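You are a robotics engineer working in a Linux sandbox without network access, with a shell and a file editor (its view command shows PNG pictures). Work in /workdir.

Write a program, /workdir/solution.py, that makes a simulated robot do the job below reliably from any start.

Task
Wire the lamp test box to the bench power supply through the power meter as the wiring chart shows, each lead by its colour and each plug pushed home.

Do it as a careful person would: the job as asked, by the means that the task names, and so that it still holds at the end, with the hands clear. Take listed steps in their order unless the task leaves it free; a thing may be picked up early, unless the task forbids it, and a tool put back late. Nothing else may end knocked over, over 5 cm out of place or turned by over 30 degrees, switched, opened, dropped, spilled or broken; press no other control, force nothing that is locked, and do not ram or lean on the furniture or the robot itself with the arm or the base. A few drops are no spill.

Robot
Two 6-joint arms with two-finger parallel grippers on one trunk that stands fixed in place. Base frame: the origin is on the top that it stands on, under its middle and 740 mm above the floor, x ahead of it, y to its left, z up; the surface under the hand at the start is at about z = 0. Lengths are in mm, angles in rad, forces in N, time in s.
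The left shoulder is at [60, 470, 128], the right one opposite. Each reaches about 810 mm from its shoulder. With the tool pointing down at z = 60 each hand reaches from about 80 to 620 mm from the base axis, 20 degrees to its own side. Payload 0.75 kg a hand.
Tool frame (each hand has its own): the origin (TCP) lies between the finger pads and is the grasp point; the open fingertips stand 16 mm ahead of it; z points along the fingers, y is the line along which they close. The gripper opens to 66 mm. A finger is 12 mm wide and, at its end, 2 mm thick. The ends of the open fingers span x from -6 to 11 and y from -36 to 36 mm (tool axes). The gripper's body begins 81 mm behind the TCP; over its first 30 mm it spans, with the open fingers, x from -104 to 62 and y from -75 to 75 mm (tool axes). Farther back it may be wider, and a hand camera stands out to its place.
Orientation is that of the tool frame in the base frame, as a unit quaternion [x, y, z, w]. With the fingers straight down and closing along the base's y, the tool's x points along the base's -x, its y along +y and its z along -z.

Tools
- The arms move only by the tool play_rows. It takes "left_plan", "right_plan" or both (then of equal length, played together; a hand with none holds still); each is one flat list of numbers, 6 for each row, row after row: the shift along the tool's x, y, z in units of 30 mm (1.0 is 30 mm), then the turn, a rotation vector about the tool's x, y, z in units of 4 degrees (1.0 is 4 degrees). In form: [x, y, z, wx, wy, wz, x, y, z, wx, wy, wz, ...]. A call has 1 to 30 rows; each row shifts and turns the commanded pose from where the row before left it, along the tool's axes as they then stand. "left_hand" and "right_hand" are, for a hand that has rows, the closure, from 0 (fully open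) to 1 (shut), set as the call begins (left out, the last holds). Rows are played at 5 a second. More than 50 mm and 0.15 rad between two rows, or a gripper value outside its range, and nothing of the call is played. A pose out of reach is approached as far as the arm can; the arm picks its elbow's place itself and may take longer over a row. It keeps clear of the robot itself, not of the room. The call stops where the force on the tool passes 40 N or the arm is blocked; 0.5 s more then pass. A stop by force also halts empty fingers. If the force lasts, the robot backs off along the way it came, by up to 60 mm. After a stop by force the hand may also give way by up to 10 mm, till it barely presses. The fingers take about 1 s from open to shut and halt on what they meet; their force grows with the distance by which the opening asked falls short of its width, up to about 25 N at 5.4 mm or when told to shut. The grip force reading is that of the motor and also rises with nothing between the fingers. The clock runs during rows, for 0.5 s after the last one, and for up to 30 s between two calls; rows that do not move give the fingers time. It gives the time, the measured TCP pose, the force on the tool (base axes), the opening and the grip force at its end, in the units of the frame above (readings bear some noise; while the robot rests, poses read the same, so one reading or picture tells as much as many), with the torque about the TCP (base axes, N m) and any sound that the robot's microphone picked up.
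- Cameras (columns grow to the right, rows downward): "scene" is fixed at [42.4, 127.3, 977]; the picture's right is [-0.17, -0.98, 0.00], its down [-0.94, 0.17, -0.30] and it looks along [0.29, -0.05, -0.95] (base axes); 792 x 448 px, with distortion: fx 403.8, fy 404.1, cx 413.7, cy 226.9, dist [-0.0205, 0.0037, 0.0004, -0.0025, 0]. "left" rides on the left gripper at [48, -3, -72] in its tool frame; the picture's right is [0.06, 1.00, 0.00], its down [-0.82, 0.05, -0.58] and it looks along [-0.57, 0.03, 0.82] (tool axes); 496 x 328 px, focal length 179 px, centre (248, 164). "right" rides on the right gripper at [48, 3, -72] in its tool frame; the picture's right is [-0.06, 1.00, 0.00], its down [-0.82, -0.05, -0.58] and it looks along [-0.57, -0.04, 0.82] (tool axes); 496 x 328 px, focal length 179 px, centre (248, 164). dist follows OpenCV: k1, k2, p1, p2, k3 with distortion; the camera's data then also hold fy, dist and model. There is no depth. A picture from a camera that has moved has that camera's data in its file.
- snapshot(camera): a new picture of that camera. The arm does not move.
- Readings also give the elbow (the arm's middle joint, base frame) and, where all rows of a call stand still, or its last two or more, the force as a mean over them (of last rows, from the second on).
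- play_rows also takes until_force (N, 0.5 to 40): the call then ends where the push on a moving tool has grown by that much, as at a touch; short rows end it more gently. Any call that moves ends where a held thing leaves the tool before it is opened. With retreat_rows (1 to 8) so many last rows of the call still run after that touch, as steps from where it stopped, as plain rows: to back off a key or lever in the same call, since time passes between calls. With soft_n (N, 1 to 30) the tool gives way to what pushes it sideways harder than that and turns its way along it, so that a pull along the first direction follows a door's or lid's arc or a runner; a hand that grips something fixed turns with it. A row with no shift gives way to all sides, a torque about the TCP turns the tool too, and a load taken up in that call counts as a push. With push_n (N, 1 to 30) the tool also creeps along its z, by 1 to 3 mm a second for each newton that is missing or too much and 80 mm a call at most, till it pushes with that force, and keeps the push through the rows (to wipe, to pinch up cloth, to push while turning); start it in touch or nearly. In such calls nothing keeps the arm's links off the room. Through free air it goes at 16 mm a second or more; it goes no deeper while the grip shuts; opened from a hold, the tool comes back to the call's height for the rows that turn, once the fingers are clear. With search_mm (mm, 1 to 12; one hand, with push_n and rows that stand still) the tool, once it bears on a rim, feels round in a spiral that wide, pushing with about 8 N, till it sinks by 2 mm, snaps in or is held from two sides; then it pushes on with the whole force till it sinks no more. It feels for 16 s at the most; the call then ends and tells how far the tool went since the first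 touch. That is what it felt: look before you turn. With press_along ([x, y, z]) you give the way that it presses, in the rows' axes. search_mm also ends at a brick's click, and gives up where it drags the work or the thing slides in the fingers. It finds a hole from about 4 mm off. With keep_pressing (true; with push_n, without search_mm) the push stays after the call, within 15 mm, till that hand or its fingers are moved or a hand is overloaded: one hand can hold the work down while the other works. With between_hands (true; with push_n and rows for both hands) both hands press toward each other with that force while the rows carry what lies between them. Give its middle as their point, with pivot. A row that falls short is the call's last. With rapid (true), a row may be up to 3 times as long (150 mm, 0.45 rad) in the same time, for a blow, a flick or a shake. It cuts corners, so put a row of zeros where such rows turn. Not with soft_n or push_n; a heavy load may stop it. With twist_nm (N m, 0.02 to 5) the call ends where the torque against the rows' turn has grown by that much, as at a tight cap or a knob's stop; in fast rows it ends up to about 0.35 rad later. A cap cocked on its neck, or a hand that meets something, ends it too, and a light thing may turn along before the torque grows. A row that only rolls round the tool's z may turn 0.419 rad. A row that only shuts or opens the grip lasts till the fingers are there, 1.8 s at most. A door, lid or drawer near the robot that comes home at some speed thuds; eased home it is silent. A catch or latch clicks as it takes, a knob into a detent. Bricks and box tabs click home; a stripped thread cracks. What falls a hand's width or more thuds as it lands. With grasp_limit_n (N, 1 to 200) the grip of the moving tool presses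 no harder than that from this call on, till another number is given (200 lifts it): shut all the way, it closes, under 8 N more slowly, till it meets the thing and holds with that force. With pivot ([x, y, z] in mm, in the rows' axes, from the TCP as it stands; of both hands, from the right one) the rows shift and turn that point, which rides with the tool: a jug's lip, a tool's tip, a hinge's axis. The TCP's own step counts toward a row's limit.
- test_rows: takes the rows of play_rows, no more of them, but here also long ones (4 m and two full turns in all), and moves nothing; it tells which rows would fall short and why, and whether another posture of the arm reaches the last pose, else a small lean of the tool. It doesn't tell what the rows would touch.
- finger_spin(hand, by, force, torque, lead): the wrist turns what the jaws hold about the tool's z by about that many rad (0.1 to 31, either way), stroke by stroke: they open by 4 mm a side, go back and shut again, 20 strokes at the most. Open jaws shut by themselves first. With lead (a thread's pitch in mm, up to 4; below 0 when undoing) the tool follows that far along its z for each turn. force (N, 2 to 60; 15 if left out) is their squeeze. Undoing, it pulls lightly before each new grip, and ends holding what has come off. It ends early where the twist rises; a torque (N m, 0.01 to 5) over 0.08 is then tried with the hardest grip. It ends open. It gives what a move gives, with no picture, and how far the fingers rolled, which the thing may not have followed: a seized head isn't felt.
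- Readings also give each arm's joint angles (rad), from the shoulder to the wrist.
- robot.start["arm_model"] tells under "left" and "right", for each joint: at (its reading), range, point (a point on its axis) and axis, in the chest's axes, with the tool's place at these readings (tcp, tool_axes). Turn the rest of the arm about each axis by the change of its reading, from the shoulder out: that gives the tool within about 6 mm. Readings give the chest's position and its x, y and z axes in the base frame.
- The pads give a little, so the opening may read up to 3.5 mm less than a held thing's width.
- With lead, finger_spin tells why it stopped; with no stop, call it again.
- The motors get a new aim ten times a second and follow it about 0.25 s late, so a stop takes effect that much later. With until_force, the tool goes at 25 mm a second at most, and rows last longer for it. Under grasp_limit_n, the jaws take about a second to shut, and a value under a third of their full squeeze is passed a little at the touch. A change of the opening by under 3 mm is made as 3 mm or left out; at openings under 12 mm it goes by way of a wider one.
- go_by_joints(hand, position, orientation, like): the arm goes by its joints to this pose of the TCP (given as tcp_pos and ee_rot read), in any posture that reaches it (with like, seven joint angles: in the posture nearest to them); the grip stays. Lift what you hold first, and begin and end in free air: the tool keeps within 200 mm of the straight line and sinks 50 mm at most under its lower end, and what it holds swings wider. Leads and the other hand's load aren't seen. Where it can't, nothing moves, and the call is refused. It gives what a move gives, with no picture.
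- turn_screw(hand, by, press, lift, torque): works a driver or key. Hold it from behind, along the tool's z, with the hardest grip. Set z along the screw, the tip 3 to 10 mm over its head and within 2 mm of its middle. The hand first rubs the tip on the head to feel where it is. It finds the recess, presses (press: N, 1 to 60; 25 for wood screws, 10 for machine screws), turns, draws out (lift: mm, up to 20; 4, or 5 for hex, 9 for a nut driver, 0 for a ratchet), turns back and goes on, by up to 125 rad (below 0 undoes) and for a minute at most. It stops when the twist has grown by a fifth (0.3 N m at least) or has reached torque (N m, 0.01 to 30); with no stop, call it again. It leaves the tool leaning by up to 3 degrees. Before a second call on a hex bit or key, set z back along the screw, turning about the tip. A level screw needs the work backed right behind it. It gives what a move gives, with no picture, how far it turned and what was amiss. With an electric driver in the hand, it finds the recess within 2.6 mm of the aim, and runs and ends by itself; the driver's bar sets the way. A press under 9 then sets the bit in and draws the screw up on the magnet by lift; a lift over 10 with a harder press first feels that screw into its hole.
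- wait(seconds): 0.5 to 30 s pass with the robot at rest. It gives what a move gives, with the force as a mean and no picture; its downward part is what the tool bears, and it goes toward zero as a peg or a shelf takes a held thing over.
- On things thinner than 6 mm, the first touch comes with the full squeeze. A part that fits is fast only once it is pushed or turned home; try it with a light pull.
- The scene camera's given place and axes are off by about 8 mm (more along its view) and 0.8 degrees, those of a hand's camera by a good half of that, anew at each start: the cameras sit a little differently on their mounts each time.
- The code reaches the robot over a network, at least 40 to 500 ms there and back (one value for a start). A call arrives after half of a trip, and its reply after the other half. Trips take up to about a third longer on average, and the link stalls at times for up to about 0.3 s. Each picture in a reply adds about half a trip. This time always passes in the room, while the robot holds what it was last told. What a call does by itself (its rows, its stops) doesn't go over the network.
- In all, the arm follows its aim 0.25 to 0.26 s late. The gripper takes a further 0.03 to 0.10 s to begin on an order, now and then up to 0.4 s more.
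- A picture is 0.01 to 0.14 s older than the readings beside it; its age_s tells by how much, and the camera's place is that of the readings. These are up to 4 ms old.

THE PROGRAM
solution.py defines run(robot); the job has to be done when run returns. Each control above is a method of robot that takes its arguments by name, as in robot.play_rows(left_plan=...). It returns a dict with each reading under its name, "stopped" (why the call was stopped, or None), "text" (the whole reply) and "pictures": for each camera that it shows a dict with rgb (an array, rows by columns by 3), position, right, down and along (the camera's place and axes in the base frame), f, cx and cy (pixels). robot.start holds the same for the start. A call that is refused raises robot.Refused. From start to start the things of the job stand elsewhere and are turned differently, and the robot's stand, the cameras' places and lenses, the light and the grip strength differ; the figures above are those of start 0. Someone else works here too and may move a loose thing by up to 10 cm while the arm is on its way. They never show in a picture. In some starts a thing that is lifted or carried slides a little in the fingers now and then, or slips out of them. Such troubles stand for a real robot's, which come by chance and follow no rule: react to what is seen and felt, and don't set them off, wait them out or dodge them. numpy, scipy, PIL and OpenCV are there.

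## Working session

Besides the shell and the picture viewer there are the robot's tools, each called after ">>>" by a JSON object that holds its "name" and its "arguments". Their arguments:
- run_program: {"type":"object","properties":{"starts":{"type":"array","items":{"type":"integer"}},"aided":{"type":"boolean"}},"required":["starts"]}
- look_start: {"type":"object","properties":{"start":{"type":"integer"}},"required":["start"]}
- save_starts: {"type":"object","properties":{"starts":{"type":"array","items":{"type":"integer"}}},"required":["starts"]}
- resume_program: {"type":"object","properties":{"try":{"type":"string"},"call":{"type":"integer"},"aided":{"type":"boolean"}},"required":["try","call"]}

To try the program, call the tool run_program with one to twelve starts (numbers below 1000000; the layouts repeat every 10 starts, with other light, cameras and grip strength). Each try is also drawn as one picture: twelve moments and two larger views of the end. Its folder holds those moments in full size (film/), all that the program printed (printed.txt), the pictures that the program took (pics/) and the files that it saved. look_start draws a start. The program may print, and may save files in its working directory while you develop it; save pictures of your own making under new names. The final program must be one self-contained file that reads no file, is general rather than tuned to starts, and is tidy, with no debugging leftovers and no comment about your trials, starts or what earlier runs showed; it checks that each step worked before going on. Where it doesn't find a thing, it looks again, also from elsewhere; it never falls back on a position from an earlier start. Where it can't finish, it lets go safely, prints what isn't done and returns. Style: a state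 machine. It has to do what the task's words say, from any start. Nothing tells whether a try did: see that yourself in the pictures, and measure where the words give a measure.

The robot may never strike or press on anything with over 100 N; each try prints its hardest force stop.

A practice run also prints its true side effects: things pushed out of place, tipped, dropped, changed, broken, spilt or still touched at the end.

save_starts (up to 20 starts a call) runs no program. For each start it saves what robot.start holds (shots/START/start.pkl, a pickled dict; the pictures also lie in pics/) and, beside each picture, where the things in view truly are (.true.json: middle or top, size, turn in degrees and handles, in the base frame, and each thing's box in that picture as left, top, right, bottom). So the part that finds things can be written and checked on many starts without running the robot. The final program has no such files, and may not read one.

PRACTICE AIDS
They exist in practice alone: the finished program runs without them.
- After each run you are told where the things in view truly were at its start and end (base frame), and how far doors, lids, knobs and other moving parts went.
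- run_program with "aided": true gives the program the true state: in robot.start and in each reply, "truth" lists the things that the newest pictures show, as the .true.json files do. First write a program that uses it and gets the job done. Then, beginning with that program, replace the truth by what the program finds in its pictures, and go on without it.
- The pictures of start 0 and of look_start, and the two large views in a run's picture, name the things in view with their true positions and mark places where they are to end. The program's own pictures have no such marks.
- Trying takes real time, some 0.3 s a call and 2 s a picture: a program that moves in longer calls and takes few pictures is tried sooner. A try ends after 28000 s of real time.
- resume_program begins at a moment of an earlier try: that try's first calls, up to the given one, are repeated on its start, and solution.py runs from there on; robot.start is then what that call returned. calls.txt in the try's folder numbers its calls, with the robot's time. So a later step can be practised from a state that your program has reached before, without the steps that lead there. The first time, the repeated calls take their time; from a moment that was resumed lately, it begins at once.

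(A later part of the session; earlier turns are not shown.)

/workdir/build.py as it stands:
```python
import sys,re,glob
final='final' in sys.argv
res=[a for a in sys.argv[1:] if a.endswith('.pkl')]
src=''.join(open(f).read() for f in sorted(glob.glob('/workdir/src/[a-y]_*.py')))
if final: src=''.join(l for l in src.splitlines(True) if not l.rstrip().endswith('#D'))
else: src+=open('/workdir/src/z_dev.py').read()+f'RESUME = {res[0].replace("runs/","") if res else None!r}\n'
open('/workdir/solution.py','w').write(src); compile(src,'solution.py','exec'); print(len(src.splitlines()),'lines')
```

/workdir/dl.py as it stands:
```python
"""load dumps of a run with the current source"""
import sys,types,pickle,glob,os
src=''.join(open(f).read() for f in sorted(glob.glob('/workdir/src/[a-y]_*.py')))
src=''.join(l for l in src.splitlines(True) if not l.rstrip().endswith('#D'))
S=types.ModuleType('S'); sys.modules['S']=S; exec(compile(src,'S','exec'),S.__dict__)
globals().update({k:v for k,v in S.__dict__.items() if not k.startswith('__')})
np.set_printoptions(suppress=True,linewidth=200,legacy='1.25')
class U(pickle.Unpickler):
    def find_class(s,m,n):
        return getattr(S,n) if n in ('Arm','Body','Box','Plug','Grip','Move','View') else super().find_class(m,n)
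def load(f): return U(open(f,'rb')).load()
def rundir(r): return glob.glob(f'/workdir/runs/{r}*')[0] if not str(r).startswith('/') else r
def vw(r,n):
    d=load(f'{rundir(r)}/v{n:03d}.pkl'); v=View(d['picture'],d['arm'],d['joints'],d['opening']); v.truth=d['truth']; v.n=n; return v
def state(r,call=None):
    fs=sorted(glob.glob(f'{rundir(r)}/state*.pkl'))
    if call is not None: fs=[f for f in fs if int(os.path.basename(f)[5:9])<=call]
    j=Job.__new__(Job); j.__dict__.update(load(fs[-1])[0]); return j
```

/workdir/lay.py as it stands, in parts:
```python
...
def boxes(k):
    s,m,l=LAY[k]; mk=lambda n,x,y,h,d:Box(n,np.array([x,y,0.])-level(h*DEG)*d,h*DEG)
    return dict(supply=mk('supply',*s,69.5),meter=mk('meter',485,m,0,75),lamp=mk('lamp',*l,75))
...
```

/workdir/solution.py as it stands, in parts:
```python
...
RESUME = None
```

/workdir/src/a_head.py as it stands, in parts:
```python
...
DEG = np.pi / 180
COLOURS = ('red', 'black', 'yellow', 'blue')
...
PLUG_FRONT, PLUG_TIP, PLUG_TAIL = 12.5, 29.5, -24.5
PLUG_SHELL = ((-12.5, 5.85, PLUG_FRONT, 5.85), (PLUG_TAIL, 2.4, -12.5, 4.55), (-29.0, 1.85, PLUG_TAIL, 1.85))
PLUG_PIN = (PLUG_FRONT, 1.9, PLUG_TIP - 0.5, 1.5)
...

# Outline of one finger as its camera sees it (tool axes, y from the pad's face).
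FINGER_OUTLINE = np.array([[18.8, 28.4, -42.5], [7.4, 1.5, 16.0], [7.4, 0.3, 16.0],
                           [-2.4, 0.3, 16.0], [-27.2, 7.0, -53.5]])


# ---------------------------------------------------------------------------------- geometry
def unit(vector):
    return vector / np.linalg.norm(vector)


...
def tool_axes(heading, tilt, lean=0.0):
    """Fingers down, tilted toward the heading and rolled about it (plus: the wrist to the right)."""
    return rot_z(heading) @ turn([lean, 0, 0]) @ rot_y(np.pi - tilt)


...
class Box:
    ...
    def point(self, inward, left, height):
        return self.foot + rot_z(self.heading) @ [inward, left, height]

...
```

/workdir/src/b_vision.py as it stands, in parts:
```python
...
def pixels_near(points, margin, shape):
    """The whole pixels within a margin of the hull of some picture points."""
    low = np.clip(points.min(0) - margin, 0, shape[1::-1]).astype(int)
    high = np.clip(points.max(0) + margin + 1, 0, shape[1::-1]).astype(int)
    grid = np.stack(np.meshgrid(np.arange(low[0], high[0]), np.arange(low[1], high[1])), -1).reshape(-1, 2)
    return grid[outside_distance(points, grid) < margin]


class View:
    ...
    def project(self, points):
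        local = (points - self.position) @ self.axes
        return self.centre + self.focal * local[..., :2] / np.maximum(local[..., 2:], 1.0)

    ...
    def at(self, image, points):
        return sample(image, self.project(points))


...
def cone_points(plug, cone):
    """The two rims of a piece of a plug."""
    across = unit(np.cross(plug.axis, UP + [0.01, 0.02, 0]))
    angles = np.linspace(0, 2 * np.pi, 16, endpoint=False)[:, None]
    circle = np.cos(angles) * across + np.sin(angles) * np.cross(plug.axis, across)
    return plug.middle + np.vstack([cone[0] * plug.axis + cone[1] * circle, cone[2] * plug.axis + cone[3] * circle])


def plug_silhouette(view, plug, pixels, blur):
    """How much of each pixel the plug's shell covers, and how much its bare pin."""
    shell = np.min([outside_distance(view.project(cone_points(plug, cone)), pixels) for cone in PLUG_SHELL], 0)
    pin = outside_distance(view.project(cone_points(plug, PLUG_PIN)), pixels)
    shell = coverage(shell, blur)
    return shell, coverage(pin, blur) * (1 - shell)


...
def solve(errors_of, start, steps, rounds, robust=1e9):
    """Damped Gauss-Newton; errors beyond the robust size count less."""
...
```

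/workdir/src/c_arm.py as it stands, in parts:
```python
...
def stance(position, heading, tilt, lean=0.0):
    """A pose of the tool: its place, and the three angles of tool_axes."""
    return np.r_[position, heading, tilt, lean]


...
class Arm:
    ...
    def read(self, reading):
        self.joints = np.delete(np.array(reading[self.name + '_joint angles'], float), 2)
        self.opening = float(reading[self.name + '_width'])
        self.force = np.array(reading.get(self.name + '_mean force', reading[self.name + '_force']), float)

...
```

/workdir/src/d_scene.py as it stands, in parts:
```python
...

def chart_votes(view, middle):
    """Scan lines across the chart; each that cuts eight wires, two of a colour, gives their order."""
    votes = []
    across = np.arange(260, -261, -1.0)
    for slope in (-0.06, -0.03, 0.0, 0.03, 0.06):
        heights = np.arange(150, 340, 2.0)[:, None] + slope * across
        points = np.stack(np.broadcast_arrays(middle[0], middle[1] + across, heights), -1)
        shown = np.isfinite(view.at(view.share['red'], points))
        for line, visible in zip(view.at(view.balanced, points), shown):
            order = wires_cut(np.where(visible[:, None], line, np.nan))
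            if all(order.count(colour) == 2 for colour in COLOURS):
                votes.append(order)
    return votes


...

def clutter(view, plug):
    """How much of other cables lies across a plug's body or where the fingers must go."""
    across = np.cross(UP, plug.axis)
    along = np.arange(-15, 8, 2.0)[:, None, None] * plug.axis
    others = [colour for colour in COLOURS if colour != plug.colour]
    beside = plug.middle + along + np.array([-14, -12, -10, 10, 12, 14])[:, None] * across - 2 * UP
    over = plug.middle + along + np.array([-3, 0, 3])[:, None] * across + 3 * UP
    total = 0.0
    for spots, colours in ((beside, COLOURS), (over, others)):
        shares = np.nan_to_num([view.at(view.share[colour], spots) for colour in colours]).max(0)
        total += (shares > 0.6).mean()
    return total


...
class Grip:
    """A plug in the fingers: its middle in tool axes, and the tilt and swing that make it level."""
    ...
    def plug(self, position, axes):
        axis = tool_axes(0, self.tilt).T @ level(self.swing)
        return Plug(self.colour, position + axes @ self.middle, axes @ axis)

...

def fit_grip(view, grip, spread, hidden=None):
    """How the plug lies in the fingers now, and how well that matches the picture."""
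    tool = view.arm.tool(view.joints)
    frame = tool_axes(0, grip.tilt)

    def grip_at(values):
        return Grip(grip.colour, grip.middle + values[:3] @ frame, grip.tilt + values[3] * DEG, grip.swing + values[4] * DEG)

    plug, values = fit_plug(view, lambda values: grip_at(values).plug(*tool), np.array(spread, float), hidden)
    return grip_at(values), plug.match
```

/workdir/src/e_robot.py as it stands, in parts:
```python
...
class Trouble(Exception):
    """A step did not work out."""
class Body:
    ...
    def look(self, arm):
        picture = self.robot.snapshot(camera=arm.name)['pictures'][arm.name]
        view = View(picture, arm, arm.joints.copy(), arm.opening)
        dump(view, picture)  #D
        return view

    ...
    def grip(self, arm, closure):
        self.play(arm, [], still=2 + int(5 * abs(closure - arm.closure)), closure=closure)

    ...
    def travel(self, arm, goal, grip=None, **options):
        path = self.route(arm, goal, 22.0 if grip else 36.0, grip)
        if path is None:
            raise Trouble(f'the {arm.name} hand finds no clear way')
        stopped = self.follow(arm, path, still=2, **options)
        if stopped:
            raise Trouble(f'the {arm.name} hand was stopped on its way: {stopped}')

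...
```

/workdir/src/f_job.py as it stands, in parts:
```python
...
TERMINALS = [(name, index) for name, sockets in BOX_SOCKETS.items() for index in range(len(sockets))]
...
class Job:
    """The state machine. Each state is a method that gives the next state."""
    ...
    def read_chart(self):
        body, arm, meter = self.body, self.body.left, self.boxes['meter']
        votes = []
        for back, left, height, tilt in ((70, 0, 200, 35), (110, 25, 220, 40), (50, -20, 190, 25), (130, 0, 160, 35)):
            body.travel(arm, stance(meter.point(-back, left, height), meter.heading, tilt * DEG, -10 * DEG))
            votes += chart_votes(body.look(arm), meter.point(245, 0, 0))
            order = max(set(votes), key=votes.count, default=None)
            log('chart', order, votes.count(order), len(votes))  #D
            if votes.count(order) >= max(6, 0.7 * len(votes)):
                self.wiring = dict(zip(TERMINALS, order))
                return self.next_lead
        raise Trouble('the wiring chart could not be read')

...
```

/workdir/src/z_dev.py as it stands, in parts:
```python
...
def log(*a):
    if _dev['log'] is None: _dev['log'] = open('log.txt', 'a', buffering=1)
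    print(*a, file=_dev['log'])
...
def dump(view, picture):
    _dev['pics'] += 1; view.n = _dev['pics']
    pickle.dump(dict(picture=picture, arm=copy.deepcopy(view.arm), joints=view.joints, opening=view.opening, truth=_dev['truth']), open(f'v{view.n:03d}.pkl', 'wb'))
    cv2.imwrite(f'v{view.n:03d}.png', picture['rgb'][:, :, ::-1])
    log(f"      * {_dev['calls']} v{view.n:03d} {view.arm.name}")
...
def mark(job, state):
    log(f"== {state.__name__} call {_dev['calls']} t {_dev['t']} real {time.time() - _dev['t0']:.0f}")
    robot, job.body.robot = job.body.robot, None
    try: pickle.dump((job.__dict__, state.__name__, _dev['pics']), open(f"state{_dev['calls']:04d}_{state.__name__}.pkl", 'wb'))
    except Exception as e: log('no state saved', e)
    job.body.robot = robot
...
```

View /workdir/tmp/a.png

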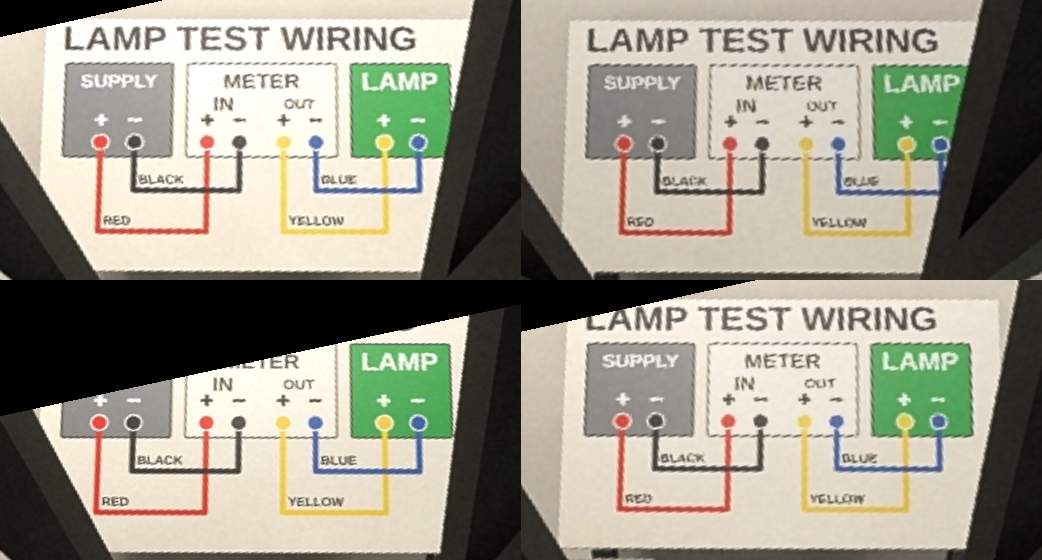

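```bash
cd /workdir && python - <<'E'
import re
p='src/d_scene.py'; s=open(p).read()
a=s.index('def chart_votes'); b=s.index('def clutter')
s=s[:a]+'''def chart_colours(view, meter):
    """The colour of the wire at each terminal of the chart behind the meter; None if it is not plain."""
    lefts, heights = np.arange(300, -301, -1.0), np.arange(330, 190, -1.0)[:, None]
    sheet = np.stack(np.broadcast_arrays(meter.foot[0] + 176 + heights / 3, meter.foot[1] + lefts, heights), -1)
    shown = np.isfinite(view.at(view.share['red'], sheet))
    if shown.mean() < 0.3:
        return None
    flat = np.nan_to_num(view.at(view.balanced, sheet)) * shown[..., None]
    flat = flat / np.percentile(flat[shown], 85, axis=0).astype(np.float32)
    radius = np.hypot(*np.mgrid[-10:11, -10:11])
    disc, ring = radius < 4, np.abs(radius - 8.5) < 1
    spots = cv2.filter2D(flat.min(2), -1, ring / ring.sum() - disc / disc.sum())
    spots *= cv2.erode(shown.astype(np.uint8), np.ones((15, 15)))
    best, dots = 0.12, None
    for scale in np.arange(0.88, 1.13, 0.01):
        for slope in np.arange(-0.06, 0.061, 0.015):
            shifts = np.rint(np.outer(CHART_DOTS, [slope, scale])).astype(int)
            layers = np.array([np.roll(spots, -shift, (0, 1)) for shift in shifts])
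            scores = (layers.min(0) + layers.mean(0) / 4)[12:-12, 180:-180]
            if scores.max() > best:
                best, dots = scores.max(), shifts + np.unravel_index(scores.argmax(), scores.shape) + (12, 180)
    if dots is None:
        return None
    inks = 1 - cv2.GaussianBlur(flat, (0, 0), 1.5)[dots[:, 0], dots[:, 1]]
    order = [max(CHART_INKS, key=lambda colour: unit(np.array(CHART_INKS[colour])) @ ink) for ink in inks]
    log('chart', round(best, 2), dots[0], order, inks.round(2).tolist())  #D
    return order if all(order.count(colour) == 2 for colour in COLOURS) else None


'''+s[b:]
open(p,'w').write(s)
p='src/a_head.py'; s=open(p).read()
s=s.replace('''# Outline of one finger''','''# The chart: its terminals' places from left to right, and the light that each ink takes from the paper.
CHART_DOTS = (-159, -125, -52, -20, 24, 56, 125, 159)
CHART_INKS = {'red': (0.1, 0.7, 0.7), 'black': (0.7, 0.7, 0.7), 'yellow': (0.03, 0.15, 0.65), 'blue': (0.7, 0.55, 0.25)}

# Outline of one finger''')
open(p,'w').write(s)
p='src/f_job.py'; s=open(p).read()
a=s.index('        votes = []'); b=s.index("        raise Trouble('the wiring chart")
s=s[:a]+'''        orders = []
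        for back, left, height, tilt in ((130, 0, 160, 35), (70, -15, 190, 35), (110, -25, 200, 40), (50, 10, 190, 25), (160, 20, 170, 40)):
            body.travel(arm, stance(meter.point(-back, left, height), meter.heading, tilt * DEG, -10 * DEG))
            order = chart_colours(body.look(arm), meter)
            if order and order in orders:
                self.wiring = dict(zip(TERMINALS, order))
                return self.next_lead
            orders.append(order)
'''+s[b:]
open(p,'w').write(s)
E
sed -i "s/^src=''.join(l for l in src.splitlines(True) if not l.rstrip().endswith('#D'))/src+='\\\\ndef log(*a): print(*a) if VERBOSE[0] else None\\\\nVERBOSE=[1]\\\\n'/" dl.py
cat > t8.py <<'E'
from dl import *
import time
j=state('013')
for n in (17,18,19,20,14,13):
    t=time.time(); print(chart_colours(vw('013',n),j.boxes['meter']),time.time()-t)
E
python t8.py
```

```text
chart 0.38 [ 72 140] ['red', 'black', 'red', 'black', 'yellow', 'blue', 'yellow', 'blue'] [[0.05999999865889549, 0.6800000071525574, 0.7099999785423279], [0.6800000071525574, 0.699999988079071, 0.699999988079071], [0.029999999329447746, 0.6000000238418579, 0.6399999856948853], [0.6000000238418579, 0.6200000047683716, 0.6499999761581421], [0.009999999776482582, 0.10999999940395355, 0.5799999833106995], [0.6100000143051147, 0.5199999809265137, 0.23000000417232513], [0.009999999776482582, 0.14000000059604645, 0.6399999856948853], [0.6899999976158142, 0.5699999928474426, 0.25999999046325684]]
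['red', 'black', 'red', 'black', 'yellow', 'blue', 'yellow', 'blue'] 0.14537930488586426
chart 0.15 [ 99 145] ['red', 'black', 'red', 'black', 'yellow', 'blue', 'black', 'black'] [[0.05999999865889549, 0.30000001192092896, 0.33000001311302185], [0.44999998807907104, 0.46000000834465027, 0.4699999988079071], [0.18000000715255737, 0.5299999713897705, 0.5699999928474426], [0.5799999833106995, 0.5899999737739563, 0.6100000143051147], [0.05000000074505806, 0.11999999731779099, 0.36000001430511475], [0.25, 0.2199999988079071, 0.12999999523162842], [0.5600000023841858, 0.3799999952316284, 0.6499999761581421], [0.6600000262260437, 0.3799999952316284, 0.5600000023841858]]
None 0.13831377029418945
chart 0.43 [ 73 140] ['red', 'black', 'red', 'black', 'yellow', 'blue', 'yellow', 'blue'] [[0.07000000029802322, 0.699999988079071, 0.7200000286102295], [0.6899999976158142, 0.699999988079071, 0.699999988079071], [0.07000000029802322, 0.6200000047683716, 0.6600000262260437], [0.6200000047683716, 0.6299999952316284, 0.6499999761581421], [0.009999999776482582, 0.12999999523162842, 0.6100000143051147], [0.6299999952316284, 0.5299999713897705, 0.23000000417232513], [0.05000000074505806, 0.17000000178813934, 0.6800000071525574], [0.7200000286102295, 0.6000000238418579, 0.27000001072883606]]
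['red', 'black', 'red', 'black', 'yellow', 'blue', 'yellow', 'blue'] 0.16476130485534668
chart 0.34 [ 71 140] ['red', 'black', 'red', 'black', 'yellow', 'blue', 'yellow', 'blue'] [[0.10999999940395355, 0.6700000166893005, 0.6899999976158142], [0.6700000166893005, 0.6800000071525574, 0.6899999976158142], [0.09000000357627869, 0.5899999737739563, 0.6200000047683716], [0.6100000143051147, 0.6200000047683716, 0.6399999856948853], [0.019999999552965164, 0.11999999731779099, 0.550000011920929], [0.6000000238418579, 0.5099999904632568, 0.23000000417232513], [0.05000000074505806, 0.15000000596046448, 0.6299999952316284], [0.6899999976158142, 0.5799999833106995, 0.2800000011920929]]
['red', 'black', 'red', 'black', 'yellow', 'blue', 'yellow', 'blue'] 0.1686556339263916
chart 0.35 [ 70 115] ['red', 'black', 'red', 'black', 'yellow', 'blue', 'yellow', 'blue'] [[0.10999999940395355, 0.6700000166893005, 0.699999988079071], [0.6600000262260437, 0.6700000166893005, 0.6700000166893005], [0.07999999821186066, 0.5600000023841858, 0.5899999737739563], [0.5600000023841858, 0.5799999833106995, 0.6000000238418579], [0.029999999329447746, 0.11999999731779099, 0.5299999713897705], [0.5899999737739563, 0.5, 0.23999999463558197], [0.03999999910593033, 0.15000000596046448, 0.6200000047683716], [0.6700000166893005, 0.5600000023841858, 0.25999999046325684]]
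['red', 'black', 'red', 'black', 'yellow', 'blue', 'yellow', 'blue'] 0.1708993911743164
None 0.03846144676208496
```

```bash
cd /workdir && python - <<'E'
p='src/d_scene.py'; s=open(p).read()
s=s.replace("best, dots = 0.12, None","best, dots = 0.2, None").replace("log('chart', round(best, 2), dots[0], order, inks.round(2).tolist())","log('chart', round(best, 2), dots[0], *order)")
open(p,'w').write(s)
E
python build.py runs/013_start0/state0034_read_chart.pkl
```

```text
1441 lines
```

>>> {"name": "resume_program", "arguments": {"try": "013_start0", "call": 34, "aided": true}}

```text
start 0: the program crashed; ended at 51 s after 0 calls; force stops 0; side effects: none; picture: runs/014_start0/film.png
truly, at the start (base frame, mm): red test lead middle [312.0, 253.0, 3.0]; red banana plug middle [315.0, 150.0, 6.0], turned 12.0 degrees; red banana plug middle [354.0, 159.0, 6.0], turned -165.0 degrees; black test lead middle [213.0, 285.0, 3.0]; black banana plug middle [201.0, 183.0, 6.0], turned -9.0 degrees; black banana plug middle [240.0, 186.0, 6.0], turned 2.0 degrees; yellow test lead middle [326.0, -42.0, 3.0]; yellow banana plug middle [297.0, 57.0, 6.0], turned 2.0 degrees; yellow banana plug middle [337.0, 60.0, 6.0], turned 4.0 degrees; blue test lead middle [194.0, -83.0, 3.0]; blue banana plug middle [189.0, 20.0, 6.0], turned 177.0 degrees; blue banana plug middle [229.0, 14.0, 6.0], turned 179.0 degrees; lamp test box middle [446.0, -70.0, 48.0], turned -93.0 degrees; bench power supply middle [479.0, 270.0, 66.0], turned -90.0 degrees; power meter middle [485.0, 100.0, 51.0], turned -90.0 degrees
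truly, at the end (base frame, mm): red test lead middle [312.0, 253.0, 3.0]; red banana plug middle [315.0, 150.0, 6.0], turned 12.0 degrees; red banana plug middle [354.0, 159.0, 6.0], turned -165.0 degrees; black banana plug middle [201.0, 183.0, 6.0], turned -9.0 degrees; yellow test lead middle [326.0, -42.0, 3.0]; yellow banana plug middle [297.0, 57.0, 6.0], turned 2.0 degrees; yellow banana plug middle [337.0, 60.0, 6.0], turned 4.0 degrees; blue test lead middle [194.0, -83.0, 3.0]; blue banana plug middle [189.0, 20.0, 6.0], turned 177.0 degrees; blue banana plug middle [229.0, 14.0, 6.0], turned 179.0 degrees; lamp test box middle [446.0, -70.0, 48.0], turned -93.0 degrees; blue workshop t-shirt middle [328.0, -492.0, 44.0], its own corners (two of the hem, then the upper outer ends) [[422.0, -484.0, 4.0], [318.0, -512.0, 2.0], [409.0, -364.0, 12.0], [397.0, -552.0, 1.0]], the middle of its top edge [218.0, -460.0, 4.0], 12% lying open; power meter middle [485.0, 100.0, 51.0], turned -90.0 degrees; bench power supply middle [479.0, 270.0, 66.0], turned -90.0 degrees
Traceback (most recent call last):
  File "solution.py", line 1382, in run
    return dev_run(robot)  #D
  File "solution.py", line 1435, in dev_run
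    job = Job(robot)
  File "solution.py", line 935, in __init__
    self.body = Body(robot)
                ~~~~^^^^^^^
  File "solution.py", line 774, in __init__
    self.left, self.right = Arm('left', robot.start), Arm('right', robot.start)
                                                      ~~~^^^^^^^^^^^^^^^^^^^^^^
  File "solution.py", line 535, in __init__
    picture = reading['pictures'][name]
              ~~~~~~~~~~~~~~~~~~~^^^^^^
KeyError: 'right'
```

```bash
cd /workdir && python - <<'E'
p='src/z_dev.py'; s=open(p).read()
s=s.replace("    job = Job(robot)\n","    job = Job.__new__(Job) if RESUME else Job(robot)\n")
open(p,'w').write(s)
E
python build.py runs/013_start0/state0034_read_chart.pkl
```

```text
1441 lines
```

>>> {"name": "resume_program", "arguments": {"try": "013_start0", "call": 34, "aided": true}}

```text
start 0: the program ran to its end; ended at 290 s after 167 calls; force stops 33, the hardest at 42 N; side effects: rig red lead a is still touched; rig supply is still touched; rig meter is still touched; picture: runs/015_start0/film.png
truly, at the start (base frame, mm): red test lead middle [312.0, 253.0, 3.0]; red banana plug middle [315.0, 150.0, 6.0], turned 12.0 degrees; red banana plug middle [354.0, 159.0, 6.0], turned -165.0 degrees; black test lead middle [213.0, 285.0, 3.0]; black banana plug middle [201.0, 183.0, 6.0], turned -9.0 degrees; black banana plug middle [240.0, 186.0, 6.0], turned 2.0 degrees; yellow test lead middle [326.0, -42.0, 3.0]; yellow banana plug middle [297.0, 57.0, 6.0], turned 2.0 degrees; yellow banana plug middle [337.0, 60.0, 6.0], turned 4.0 degrees; blue test lead middle [194.0, -83.0, 3.0]; blue banana plug middle [189.0, 20.0, 6.0], turned 177.0 degrees; blue banana plug middle [229.0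, 14.0, 6.0], turned 179.0 degrees; lamp test box middle [446.0, -70.0, 48.0], turned -93.0 degrees; bench power supply middle [479.0, 270.0, 66.0], turned -90.0 degrees; power meter middle [485.0, 100.0, 51.0], turned -90.0 degrees
truly, at the end (base frame, mm): red test lead middle [268.0, 170.0, 19.0]; red banana plug middle [358.0, 139.0, 30.0], turned -134.0 degrees; red banana plug middle [367.0, 143.0, 6.0], turned -117.0 degrees; black test lead middle [213.0, 285.0, 3.0]; black banana plug middle [201.0, 183.0, 6.0], turned -9.0 degrees; black banana plug middle [240.0, 186.0, 6.0], turned 4.0 degrees; yellow test lead middle [326.0, -42.0, 3.0]; yellow banana plug middle [297.0, 57.0, 6.0], turned 2.0 degrees; yellow banana plug middle [337.0, 60.0, 6.0], turned 4.0 degrees; blue test lead middle [194.0, -83.0, 3.0]; blue banana plug middle [189.0, 20.0, 6.0], turned 177.0 degrees; blue banana plug middle [229.0, 14.0, 6.0], turned 179.0 degrees; power meter middle [481.0, 88.0, 51.0], turned -87.0 degrees; bench power supply middle [468.0, 254.0, 66.0], turned -77.0 degrees; blue workshop t-shirt middle [328.0, -492.0, 44.0], its own corners (two of the hem, then the upper outer ends) [[422.0, -484.0, 4.0], [318.0, -512.0, 2.0], [409.0, -364.0, 12.0], [397.0, -552.0, 1.0]], the middle of its top edge [218.0, -460.0, 4.0], 12% lying open; lamp test box middle [446.0, -70.0, 48.0], turned -93.0 degrees
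enter: the pin does not find the hole
not done: [('supply', 0), ('supply', 1), ('meter', 0), ('meter', 1), ('meter', 2), ('meter', 3), ('lamp', 0), ('lamp', 1)]
```

```bash
cd /workdir && cut -c1-200 runs/015_start0/log.txt | head -75; ls runs/015_start0/n*.png | head -12 | tr '\n' ' '
cat > nm.py <<'E'
import sys,cv2,glob,numpy as np
d=glob.glob(f'/workdir/runs/{sys.argv[1]}*')[0]; a,b=int(sys.argv[2]),int(sys.argv[3]); cols=int(sys.argv[4]) if len(sys.argv)>4 else 5
ims=[cv2.imread(f) for f in sorted(glob.glob(d+'/n[0-9]*.png')) if a<=int(f[-7:-4])<=b]
while len(ims)%cols: ims.append(ims[0]*0)
cv2.imwrite('/workdir/tmp/a.png',np.vstack([np.hstack(ims[i:i+cols]) for i in range(0,len(ims),cols)]))
E
python nm.py 015 20 30
```

```text
== read_chart call 34 t 0 real 0
no state saved Can't pickle <class '<run_path>.Job'>: attribute lookup Job on <run_path> failed
      . 35 l [274.2  99.7 159. ] lead [  1 -19  11   5  -4   5] F [ 2.34 -6.31  0.31] w 65.9
      * 36 v017 left
chart 0.34 [ 72 142] red black red black yellow blue yellow blue
      . 37 l [333.9  86.4 189.6] lead [-10   0 -10  11  -5 -15] F [-2.47  6.14 -2.36] w 65.9
      * 38 v018 left
chart 0.37 [ 72 140] red black red black yellow blue yellow blue
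== next_lead call 38 t 55.1 real 4
no state saved Can't pickle <class '<run_path>.Job'>: attribute lookup Job on <run_path> failed
== find_plugs call 38 t 55.1 real 4
no state saved Can't pickle <class '<run_path>.Job'>: attribute lookup Job on <run_path> failed
      . 39 l [352.7 198.2 151.8] lead [  0  10 -18   8   9  -4] F [-5.57  4.69 -2.07] w 65.9
      * 40 v019 left
found red [(array([311., 154.,   6.]), -77, 1.01, 0.0), (array([350., 163.,   6.]), -77, 1.0, 0.0)]
== choose_move call 40 t 58.2 real 6
no state saved Can't pickle <class '<run_path>.Job'>: attribute lookup Job on <run_path> failed
move red left ('meter', 0) [311. 154.   6.] tilt 24 lean 0 cost 0.0
== pick call 40 t 58.2 real 6
no state saved Can't pickle <class '<run_path>.Job'>: attribute lookup Job on <run_path> failed
      . 41 l [312.6 157.7  75.3] lead [  4   3  14   5 -10  -2] F [ 0.5  -1.26  3.1 ] w 25.4
      * 42 v020 left
plug [311.1 156.    9.8] -76.6 1.06 clutter 0.0
      . 43 l [310.7 163.1  47. ] lead [  4   8  11  17  -7 -16] F [ 1.6 -1.2  2.8] w 25.4
      . 44 l [309.6 162.4  44.2] lead [  5   6  -5  17  -2 -15] F [-3.3  3.1  1. ] w 25.4
      . 45 l [308.6 162.3  44.2] lead [  5 -11  -7  11  -3  -4] F [-0.2  2.  -4.6] w 25.4
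      . 46 l [310.5 161.   47.1] lead [ 6 -9 -7  2 -1  0] F [ 1.5 -1.4 -2.4] w 25.4
      . 47 l [309.5 162.2  46.3] lead [ 4  7 -8 11  1 -5] F [-1.9  2.9  0.8] w 25.4
      * 48 v021 left
plug [310.  155.4   8.5] -76.6 1.04 clutter 0.0
      . 49 l [309.  159.6  25.2] lead [  5   4  15  30  -7 -27] F [ 1.  -0.7  2.5] w 25.4
      . 50 l [308.1 159.3  24.5] lead [ -2 -13  16  16  -5 -10] F [ 3.3 -3.8  0.5] w 25.4
      . 51 l [306.7 163.1  21.8] lead [ -4 -14   9  17   2 -13] F [ 4.1 -2.9 -2.4] w 25.4
      . 52 l [308.5 161.3  25.5] lead [ -4 -12  -4  23  -4 -25] F [-1.6 -0.7 -3.2] w 25.4
      . 53 l [309.8 161.   22.7] lead [ -2  10  10  21  -7 -18] F [ 0.3 -1.7  2.8] w 25.4
      . 54 l [308.3 162.8  18.3] lead [ 0 10  8  5  1 -4] F [-0.8 -1.4  5. ] w 25.7
touch err [-0.4  1.6 -2.2]
      . 55 l [309.2 164.2  18.2] lead [ 5 10  8  5 -2 -4] F [-1.05  0.69  4.81] w 10.5
in hand [ 8.8 -1.3 -9.8] w 10.5
      . 56 l [307.3 161.7  74.5] lead [  4 -12 -10   7  -2  -4] F [-0.1  0.4 -5. ] w 10.5
      * 57 v022 left
grip (array([ 13.2,   0.3, -17.5]), 14.9, -0.8) 0.96
== carry call 57 t 84.4 real 24
no state saved Can't pickle <class '<run_path>.Job'>: attribute lookup Job on <run_path> failed
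lean 0
      . 58 l [333.7 166.4  55.9] lead [ 6  9  3  9 -1 -5] F [ 1.19 -0.87  2.28] w 10.5
      * 59 v023 left
wide 0.97 [-0. -2.  1.]
collar [ 8.4 -0.1 -4.3] q 9.4 grip (array([-3. , -1.3, -4.8]), 22.3, -0.5) 0.83
   tip error [ 53.5  -0.5 -13.9]
== line_up call 59 t 89.1 real 30
no state saved Can't pickle <class '<run_path>.Job'>: attribute lookup Job on <run_path> failed
      . 60 l [363.1 166.2  34.7] lead [-3  2  2 -1 -7  7] F [-0.8  2.1  0.4] w 10.5
      * 61 v024 left
collar [-0.3 -0.   0.1] q 8.1 grip (array([-11.7,  -2.2,   0.2]), 24.1, 0.5) 0.72
   tip error [32.   0.1  0.1]
      . 62 l [368.3 161.   30.4] lead [-35   3 -19 -31 -28   0] F [-17.9   8.9   2.3] w 10.5
      * 63 v025 left
collar [1.1 0.8 0.9] q 7.7 grip (array([-14.1,  -1.8,   3.7]), 18.2, -1.2) 0.77
   tip error [29.8  6.6 -0.1]
      . 64 l [370.8 159.7  29.1] lead [-87  16 -49 -13 -33 -39] F [ 2.2 -3.2  3.2] w 10.9 stopped in row 8 (left hand): the force on the tool passed its limit at 40 N (the readings are from after the 
      * 65 v026 left
collar [ 0.7  0.1 -1.2] q 7.1 grip (array([-14.8,  -1.6,   4.9]), 13.5, -1.4) 0.79
   tip error [28.   7.8 -0.8]
      . 66 l [372.3 157.4  28.6] lead [-50  22 -31 -17 -13  -8] F [-20.9  11.3   8.4] w 10.9
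      * 67 v027 left
collar [-0.3 -0.2 -0.6] q 7.0 grip (array([-14. ,  -1.2,   6. ]), 4.8, -1.4) 0.82
   tip error [25.7  9.5 -2.6]
== enter call 67 t 101.9 real 48
no state saved Can't pickle <class '<run_path>.Job'>: attribute lookup Job on <run_path> failed
      . 68 l [374.7 155.6  28.5] lead [-113   67 -106   14   23  -61] F [ 2.1 -3.   4. ] w 10.9 stopped in row 10 (left hand): the force on the tool passed its limit at 40 N (the readings are from aft
entered 22.7 11.4
      * 69 v028 left
collar [-0.9 -0.8  0.3] q 6.0 grip (array([-13.8,  -1.2,   7.6]), 0.1, -0.9) 0.85
   tip error [22.9 10.5 -3.9]
runs/015_start0/n020.png runs/015_start0/n021.png runs/015_start0/n022.png runs/015_start0/n023.png runs/015_start0/n024.png runs/015_start0/n025.png runs/015_start0/n026.png runs/015_start0/n027.png runs/015_start0/n028.png runs/015_start0/n029.png runs/015_start0/n030.png runs/015_start0/n031.png 
```

View /workdir/tmp/a.png

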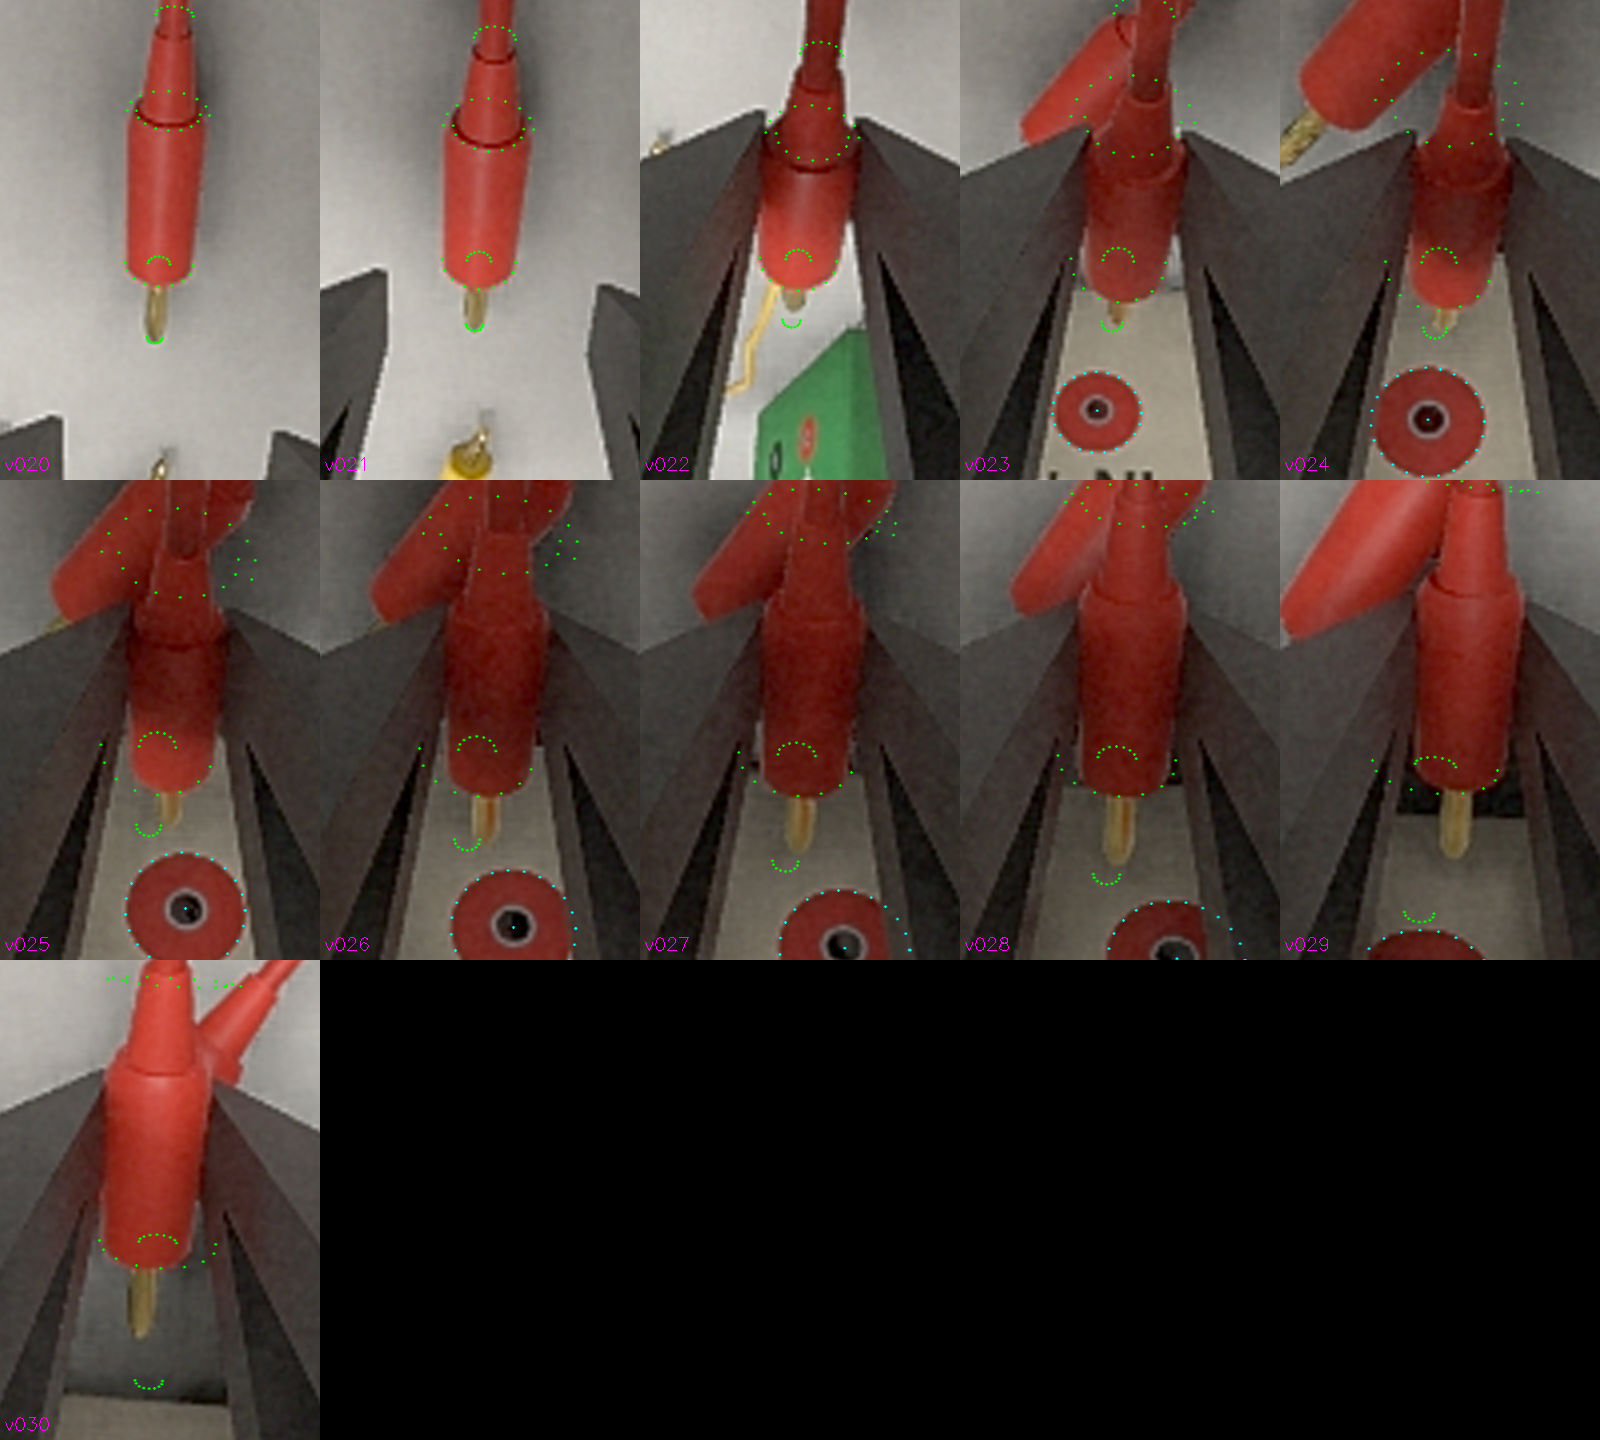

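```bash
cd /workdir && python - <<'E'
p='src/z_dev.py'; s=open(p).read()
s=s.replace("pickle.dump((job.__dict__,","pickle.dump(({k: v for k, v in job.__dict__.items() if k != 'survey'},")
open(p,'w').write(s)
p='src/d_scene.py'; s=open(p).read()
a=s.index('def fit_grip')
s=s[:a]+'''def fit_grip(view, grip, spread, hidden=None):
    """How the plug lies in the fingers now, from the outline of its nose and pin, and that outline's
    contrast over the misfit. It may have slid (along, across, up), pitched between the pads or swung."""
    tool = view.arm.tool(view.joints)
    frame = tool_axes(0, grip.tilt)
    pivot = grip.middle + (PAD_MIDDLE - grip.middle) @ frame[0] * frame[0]

    def grip_at(values):
        tilt = grip.tilt + values[3] * DEG
        middle = pivot + (frame @ (grip.middle - pivot) + values[:3]) @ tool_axes(0, tilt)
        return Grip(grip.colour, middle, tilt, grip.swing + values[4] * DEG)

    def window(trials):
        outline = np.vstack([view.project(cone_points(grip_at(values).plug(*tool), cone))
                             for values in trials for cone in ((9, 5.85, PLUG_FRONT, 5.85), PLUG_PIN)])
        pixels = pixels_near(outline, 4, view.light.shape)
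        pixels = pixels[cv2.erode(view.free.astype(np.uint8), np.ones((3, 3)))[pixels[:, 1], pixels[:, 0]] > 0]
        return pixels[~hidden(pixels)] if hidden else pixels

    def misfit(values):
        nonlocal quality
        shell, pin = plug_silhouette(view, grip_at(values).plug(*tool), pixels, 0.9)
        slope, rest = (pixels - pixels.mean(0)) / 10, 1 - shell - pin
        terms = np.column_stack([shell, rest, pin, shell[:, None] * slope, rest[:, None] * slope])
        shades = np.sqrt(view.balanced[pixels[:, 1], pixels[:, 0]])
        colours = np.linalg.solve(terms.T @ terms + np.diag([0.01] * 3 + [2.0] * 4), terms.T @ shades)
        errors = terms @ colours - shades
        quality = np.linalg.norm(colours[0] - colours[1]) / np.sqrt(3 * np.mean(errors ** 2))
        return np.r_[errors.ravel() / 0.2, values / spread]

    quality = 0.0
    trials = [np.array([0, 0, 0, pitch, 0]) for pitch in np.linspace(-2.5, 2.5, 21) * spread[3]]
    pixels = window(trials[::5])
    if len(pixels) < 60:
        return grip, 0.0
    values = min(trials, key=lambda values: np.sum(misfit(values) ** 2))
    for _ in range(2):
        pixels = window([values])
        if len(pixels) < 60:
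            return grip, 0.0
        values = solve(misfit, values, np.full(5, 0.02), 8, robust=1.5)
    misfit(values)
    return grip_at(values), quality
'''
open(p,'w').write(s)
p='src/a_head.py'; s=open(p).read()
s=s.replace('''[-2.4, 0.3, 16.0], [-27.2, 7.0, -53.5]])
''','''[-2.4, 0.3, 16.0], [-27.2, 7.0, -53.5]])
PAD_MIDDLE = np.array([2.5, 0.0, 11.0])  # where the pads bear on a plug
''')
open(p,'w').write(s)
E
cat >> dl.py <<'E'
def crop(view, plug, socket=None, k=5):
    u = view.project(plug.middle + 14 * plug.axis)
    M = np.array([[k, 0, 130 - k * u[0]], [0, k, 200 - k * u[1]]])
    im = cv2.warpAffine((255 * (view.rgb[:, :, ::-1] / 255) ** .7).astype(np.uint8), M, (260, 380), flags=cv2.INTER_CUBIC)
    def draw(P, c):
        for p in P: cv2.circle(im, tuple(np.rint(((p - u) * k + [130, 200]) * 4).astype(int).tolist()), 3, c, -1, cv2.LINE_AA, 2)
    for cone in (PLUG_SHELL[0], PLUG_SHELL[1], PLUG_PIN):
        P = view.project(cone_points(plug, cone)); draw(P[cv2.convexHull(P.astype(np.float32), returnPoints=False).ravel()], (0, 255, 0))
    cv2.putText(im, f'v{view.n:03d}', (4, 370), 0, .6, (255, 0, 255), 1)
    return im
def sheet(ims,cols=6):
    ims=list(ims)
    while len(ims)%cols: ims.append(ims[0]*0)
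    cv2.imwrite('/workdir/tmp/a.png',np.vstack([np.hstack(ims[i:i+cols]) for i in range(0,len(ims),cols)]))
def sg(g): return (g.middle @ tool_axes(0, g.tilt).T).round(1), round(g.tilt / DEG, 1), round(g.swing / DEG, 1)
E
cat > t9.py <<'E'
from dl import *
g=Grip('red',np.array([7.5,0,-11.5])@tool_axes(0,24*DEG),24*DEG); ims=[]
for n in range(22,28):
    v=vw('015',n); g,q=fit_grip(v,g,np.array([1.0,0.5,0.5,6,1.5]))
    p=g.plug(*v.arm.tool(v.joints)); t=[x for x in v.truth if 'red banana' in str(x.get('name',x))]
    print(n,sg(g),round(q,1),(p.middle+2.5*p.axis).round(1),'pitch',round(np.arcsin(p.axis[2])/DEG,1),[{k:x[k] for k in x if k not in('name','box','size')} for x in t if x['middle'][2]>12] if 'middle' in t[0] else t)
    ims.append(crop(v,p))
sheet(ims)
E
python t9.py
```

```text
22 (array([  9.3,  -0.1, -10.4]), 24.6, 0.3) 8.9 [309.8 150.2  64. ] pitch -0.4 [{'name': 'red banana plug', 'centre': [314.0, 148.0, 63.0], 'size': [12.0, 12.0, 54.0], 'yaw': -149.0, 'tilt': 90, 'foot_top_z': [57.0, 69.0]}, {'name': 'red banana plug', 'centre': [357.0, 160.0, 6.0], 'size': [12.0, 12.0, 54.0], 'yaw': -166.0, 'tilt': 90, 'foot_top_z': [-2.0, 14.0]}]
23 (array([  9.5,  -0.2, -10.4]), 25.0, -0.6) 6.9 [343.9 166.1  43.6] pitch -9.7 [{'name': 'red banana plug', 'centre': [348.0, 166.0, 41.0], 'size': [12.0, 12.0, 54.0], 'yaw': -179.0, 'tilt': 81, 'foot_top_z': [31.0, 51.0]}, {'name': 'red banana plug', 'centre': [356.0, 157.0, 6.0], 'size': [12.0, 12.0, 54.0], 'yaw': -124.0, 'tilt': 90, 'foot_top_z': [-1.0, 13.0]}]
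24 (array([  9.9,  -0.1, -10.4]), 25.4, -0.5) 7.7 [374.7 166.1  23.5] pitch -3.9 [{'name': 'red banana plug', 'centre': [380.0, 166.0, 22.0], 'size': [12.0, 12.0, 54.0], 'yaw': 160.0, 'tilt': 87, 'foot_top_z': [15.0, 29.0]}, {'name': 'red banana plug', 'centre': [363.0, 156.0, 6.0], 'size': [12.0, 12.0, 54.0], 'yaw': -126.0, 'tilt': 90, 'foot_top_z': [0.0, 13.0]}]
25 (array([  9.4,   0.3, -10.5]), 20.0, 1.5) 7.6 [380.6 161.2  20.4] pitch 2.5 [{'name': 'red banana plug', 'centre': [384.0, 161.0, 19.0], 'size': [12.0, 12.0, 54.0], 'yaw': -39.0, 'tilt': 96, 'foot_top_z': [10.0, 28.0]}, {'name': 'red banana plug', 'centre': [369.0, 155.0, 6.0], 'size': [12.0, 12.0, 54.0], 'yaw': -125.0, 'tilt': 90, 'foot_top_z': [-1.0, 13.0]}]
26 (array([  8.2,   0.3, -11.1]), 15.9, 1.2) 6.5 [381.9 160.1  18.4] pitch 2.1 [{'name': 'red banana plug', 'centre': [384.0, 159.0, 18.0], 'size': [12.0, 12.0, 54.0], 'yaw': -52.0, 'tilt': 98, 'foot_top_z': [8.0, 29.0]}, {'name': 'red banana plug', 'centre': [370.0, 153.0, 6.0], 'size': [12.0, 12.0, 54.0], 'yaw': -125.0, 'tilt': 90, 'foot_top_z': [0.0, 12.0]}]
27 (array([  6.9,   0.3, -11.5]), 11.6, 1.1) 4.7 [381.8 157.7  17.2] pitch 0.4 [{'name': 'red banana plug', 'centre': [384.0, 157.0, 17.0], 'size': [12.0, 12.0, 54.0], 'yaw': -69.0, 'tilt': 95, 'foot_top_z': [8.0, 27.0]}, {'name': 'red banana plug', 'centre': [369.0, 152.0, 6.0], 'size': [12.0, 12.0, 54.0], 'yaw': 57.0, 'tilt': 90, 'foot_top_z': [-1.0, 13.0]}]
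```

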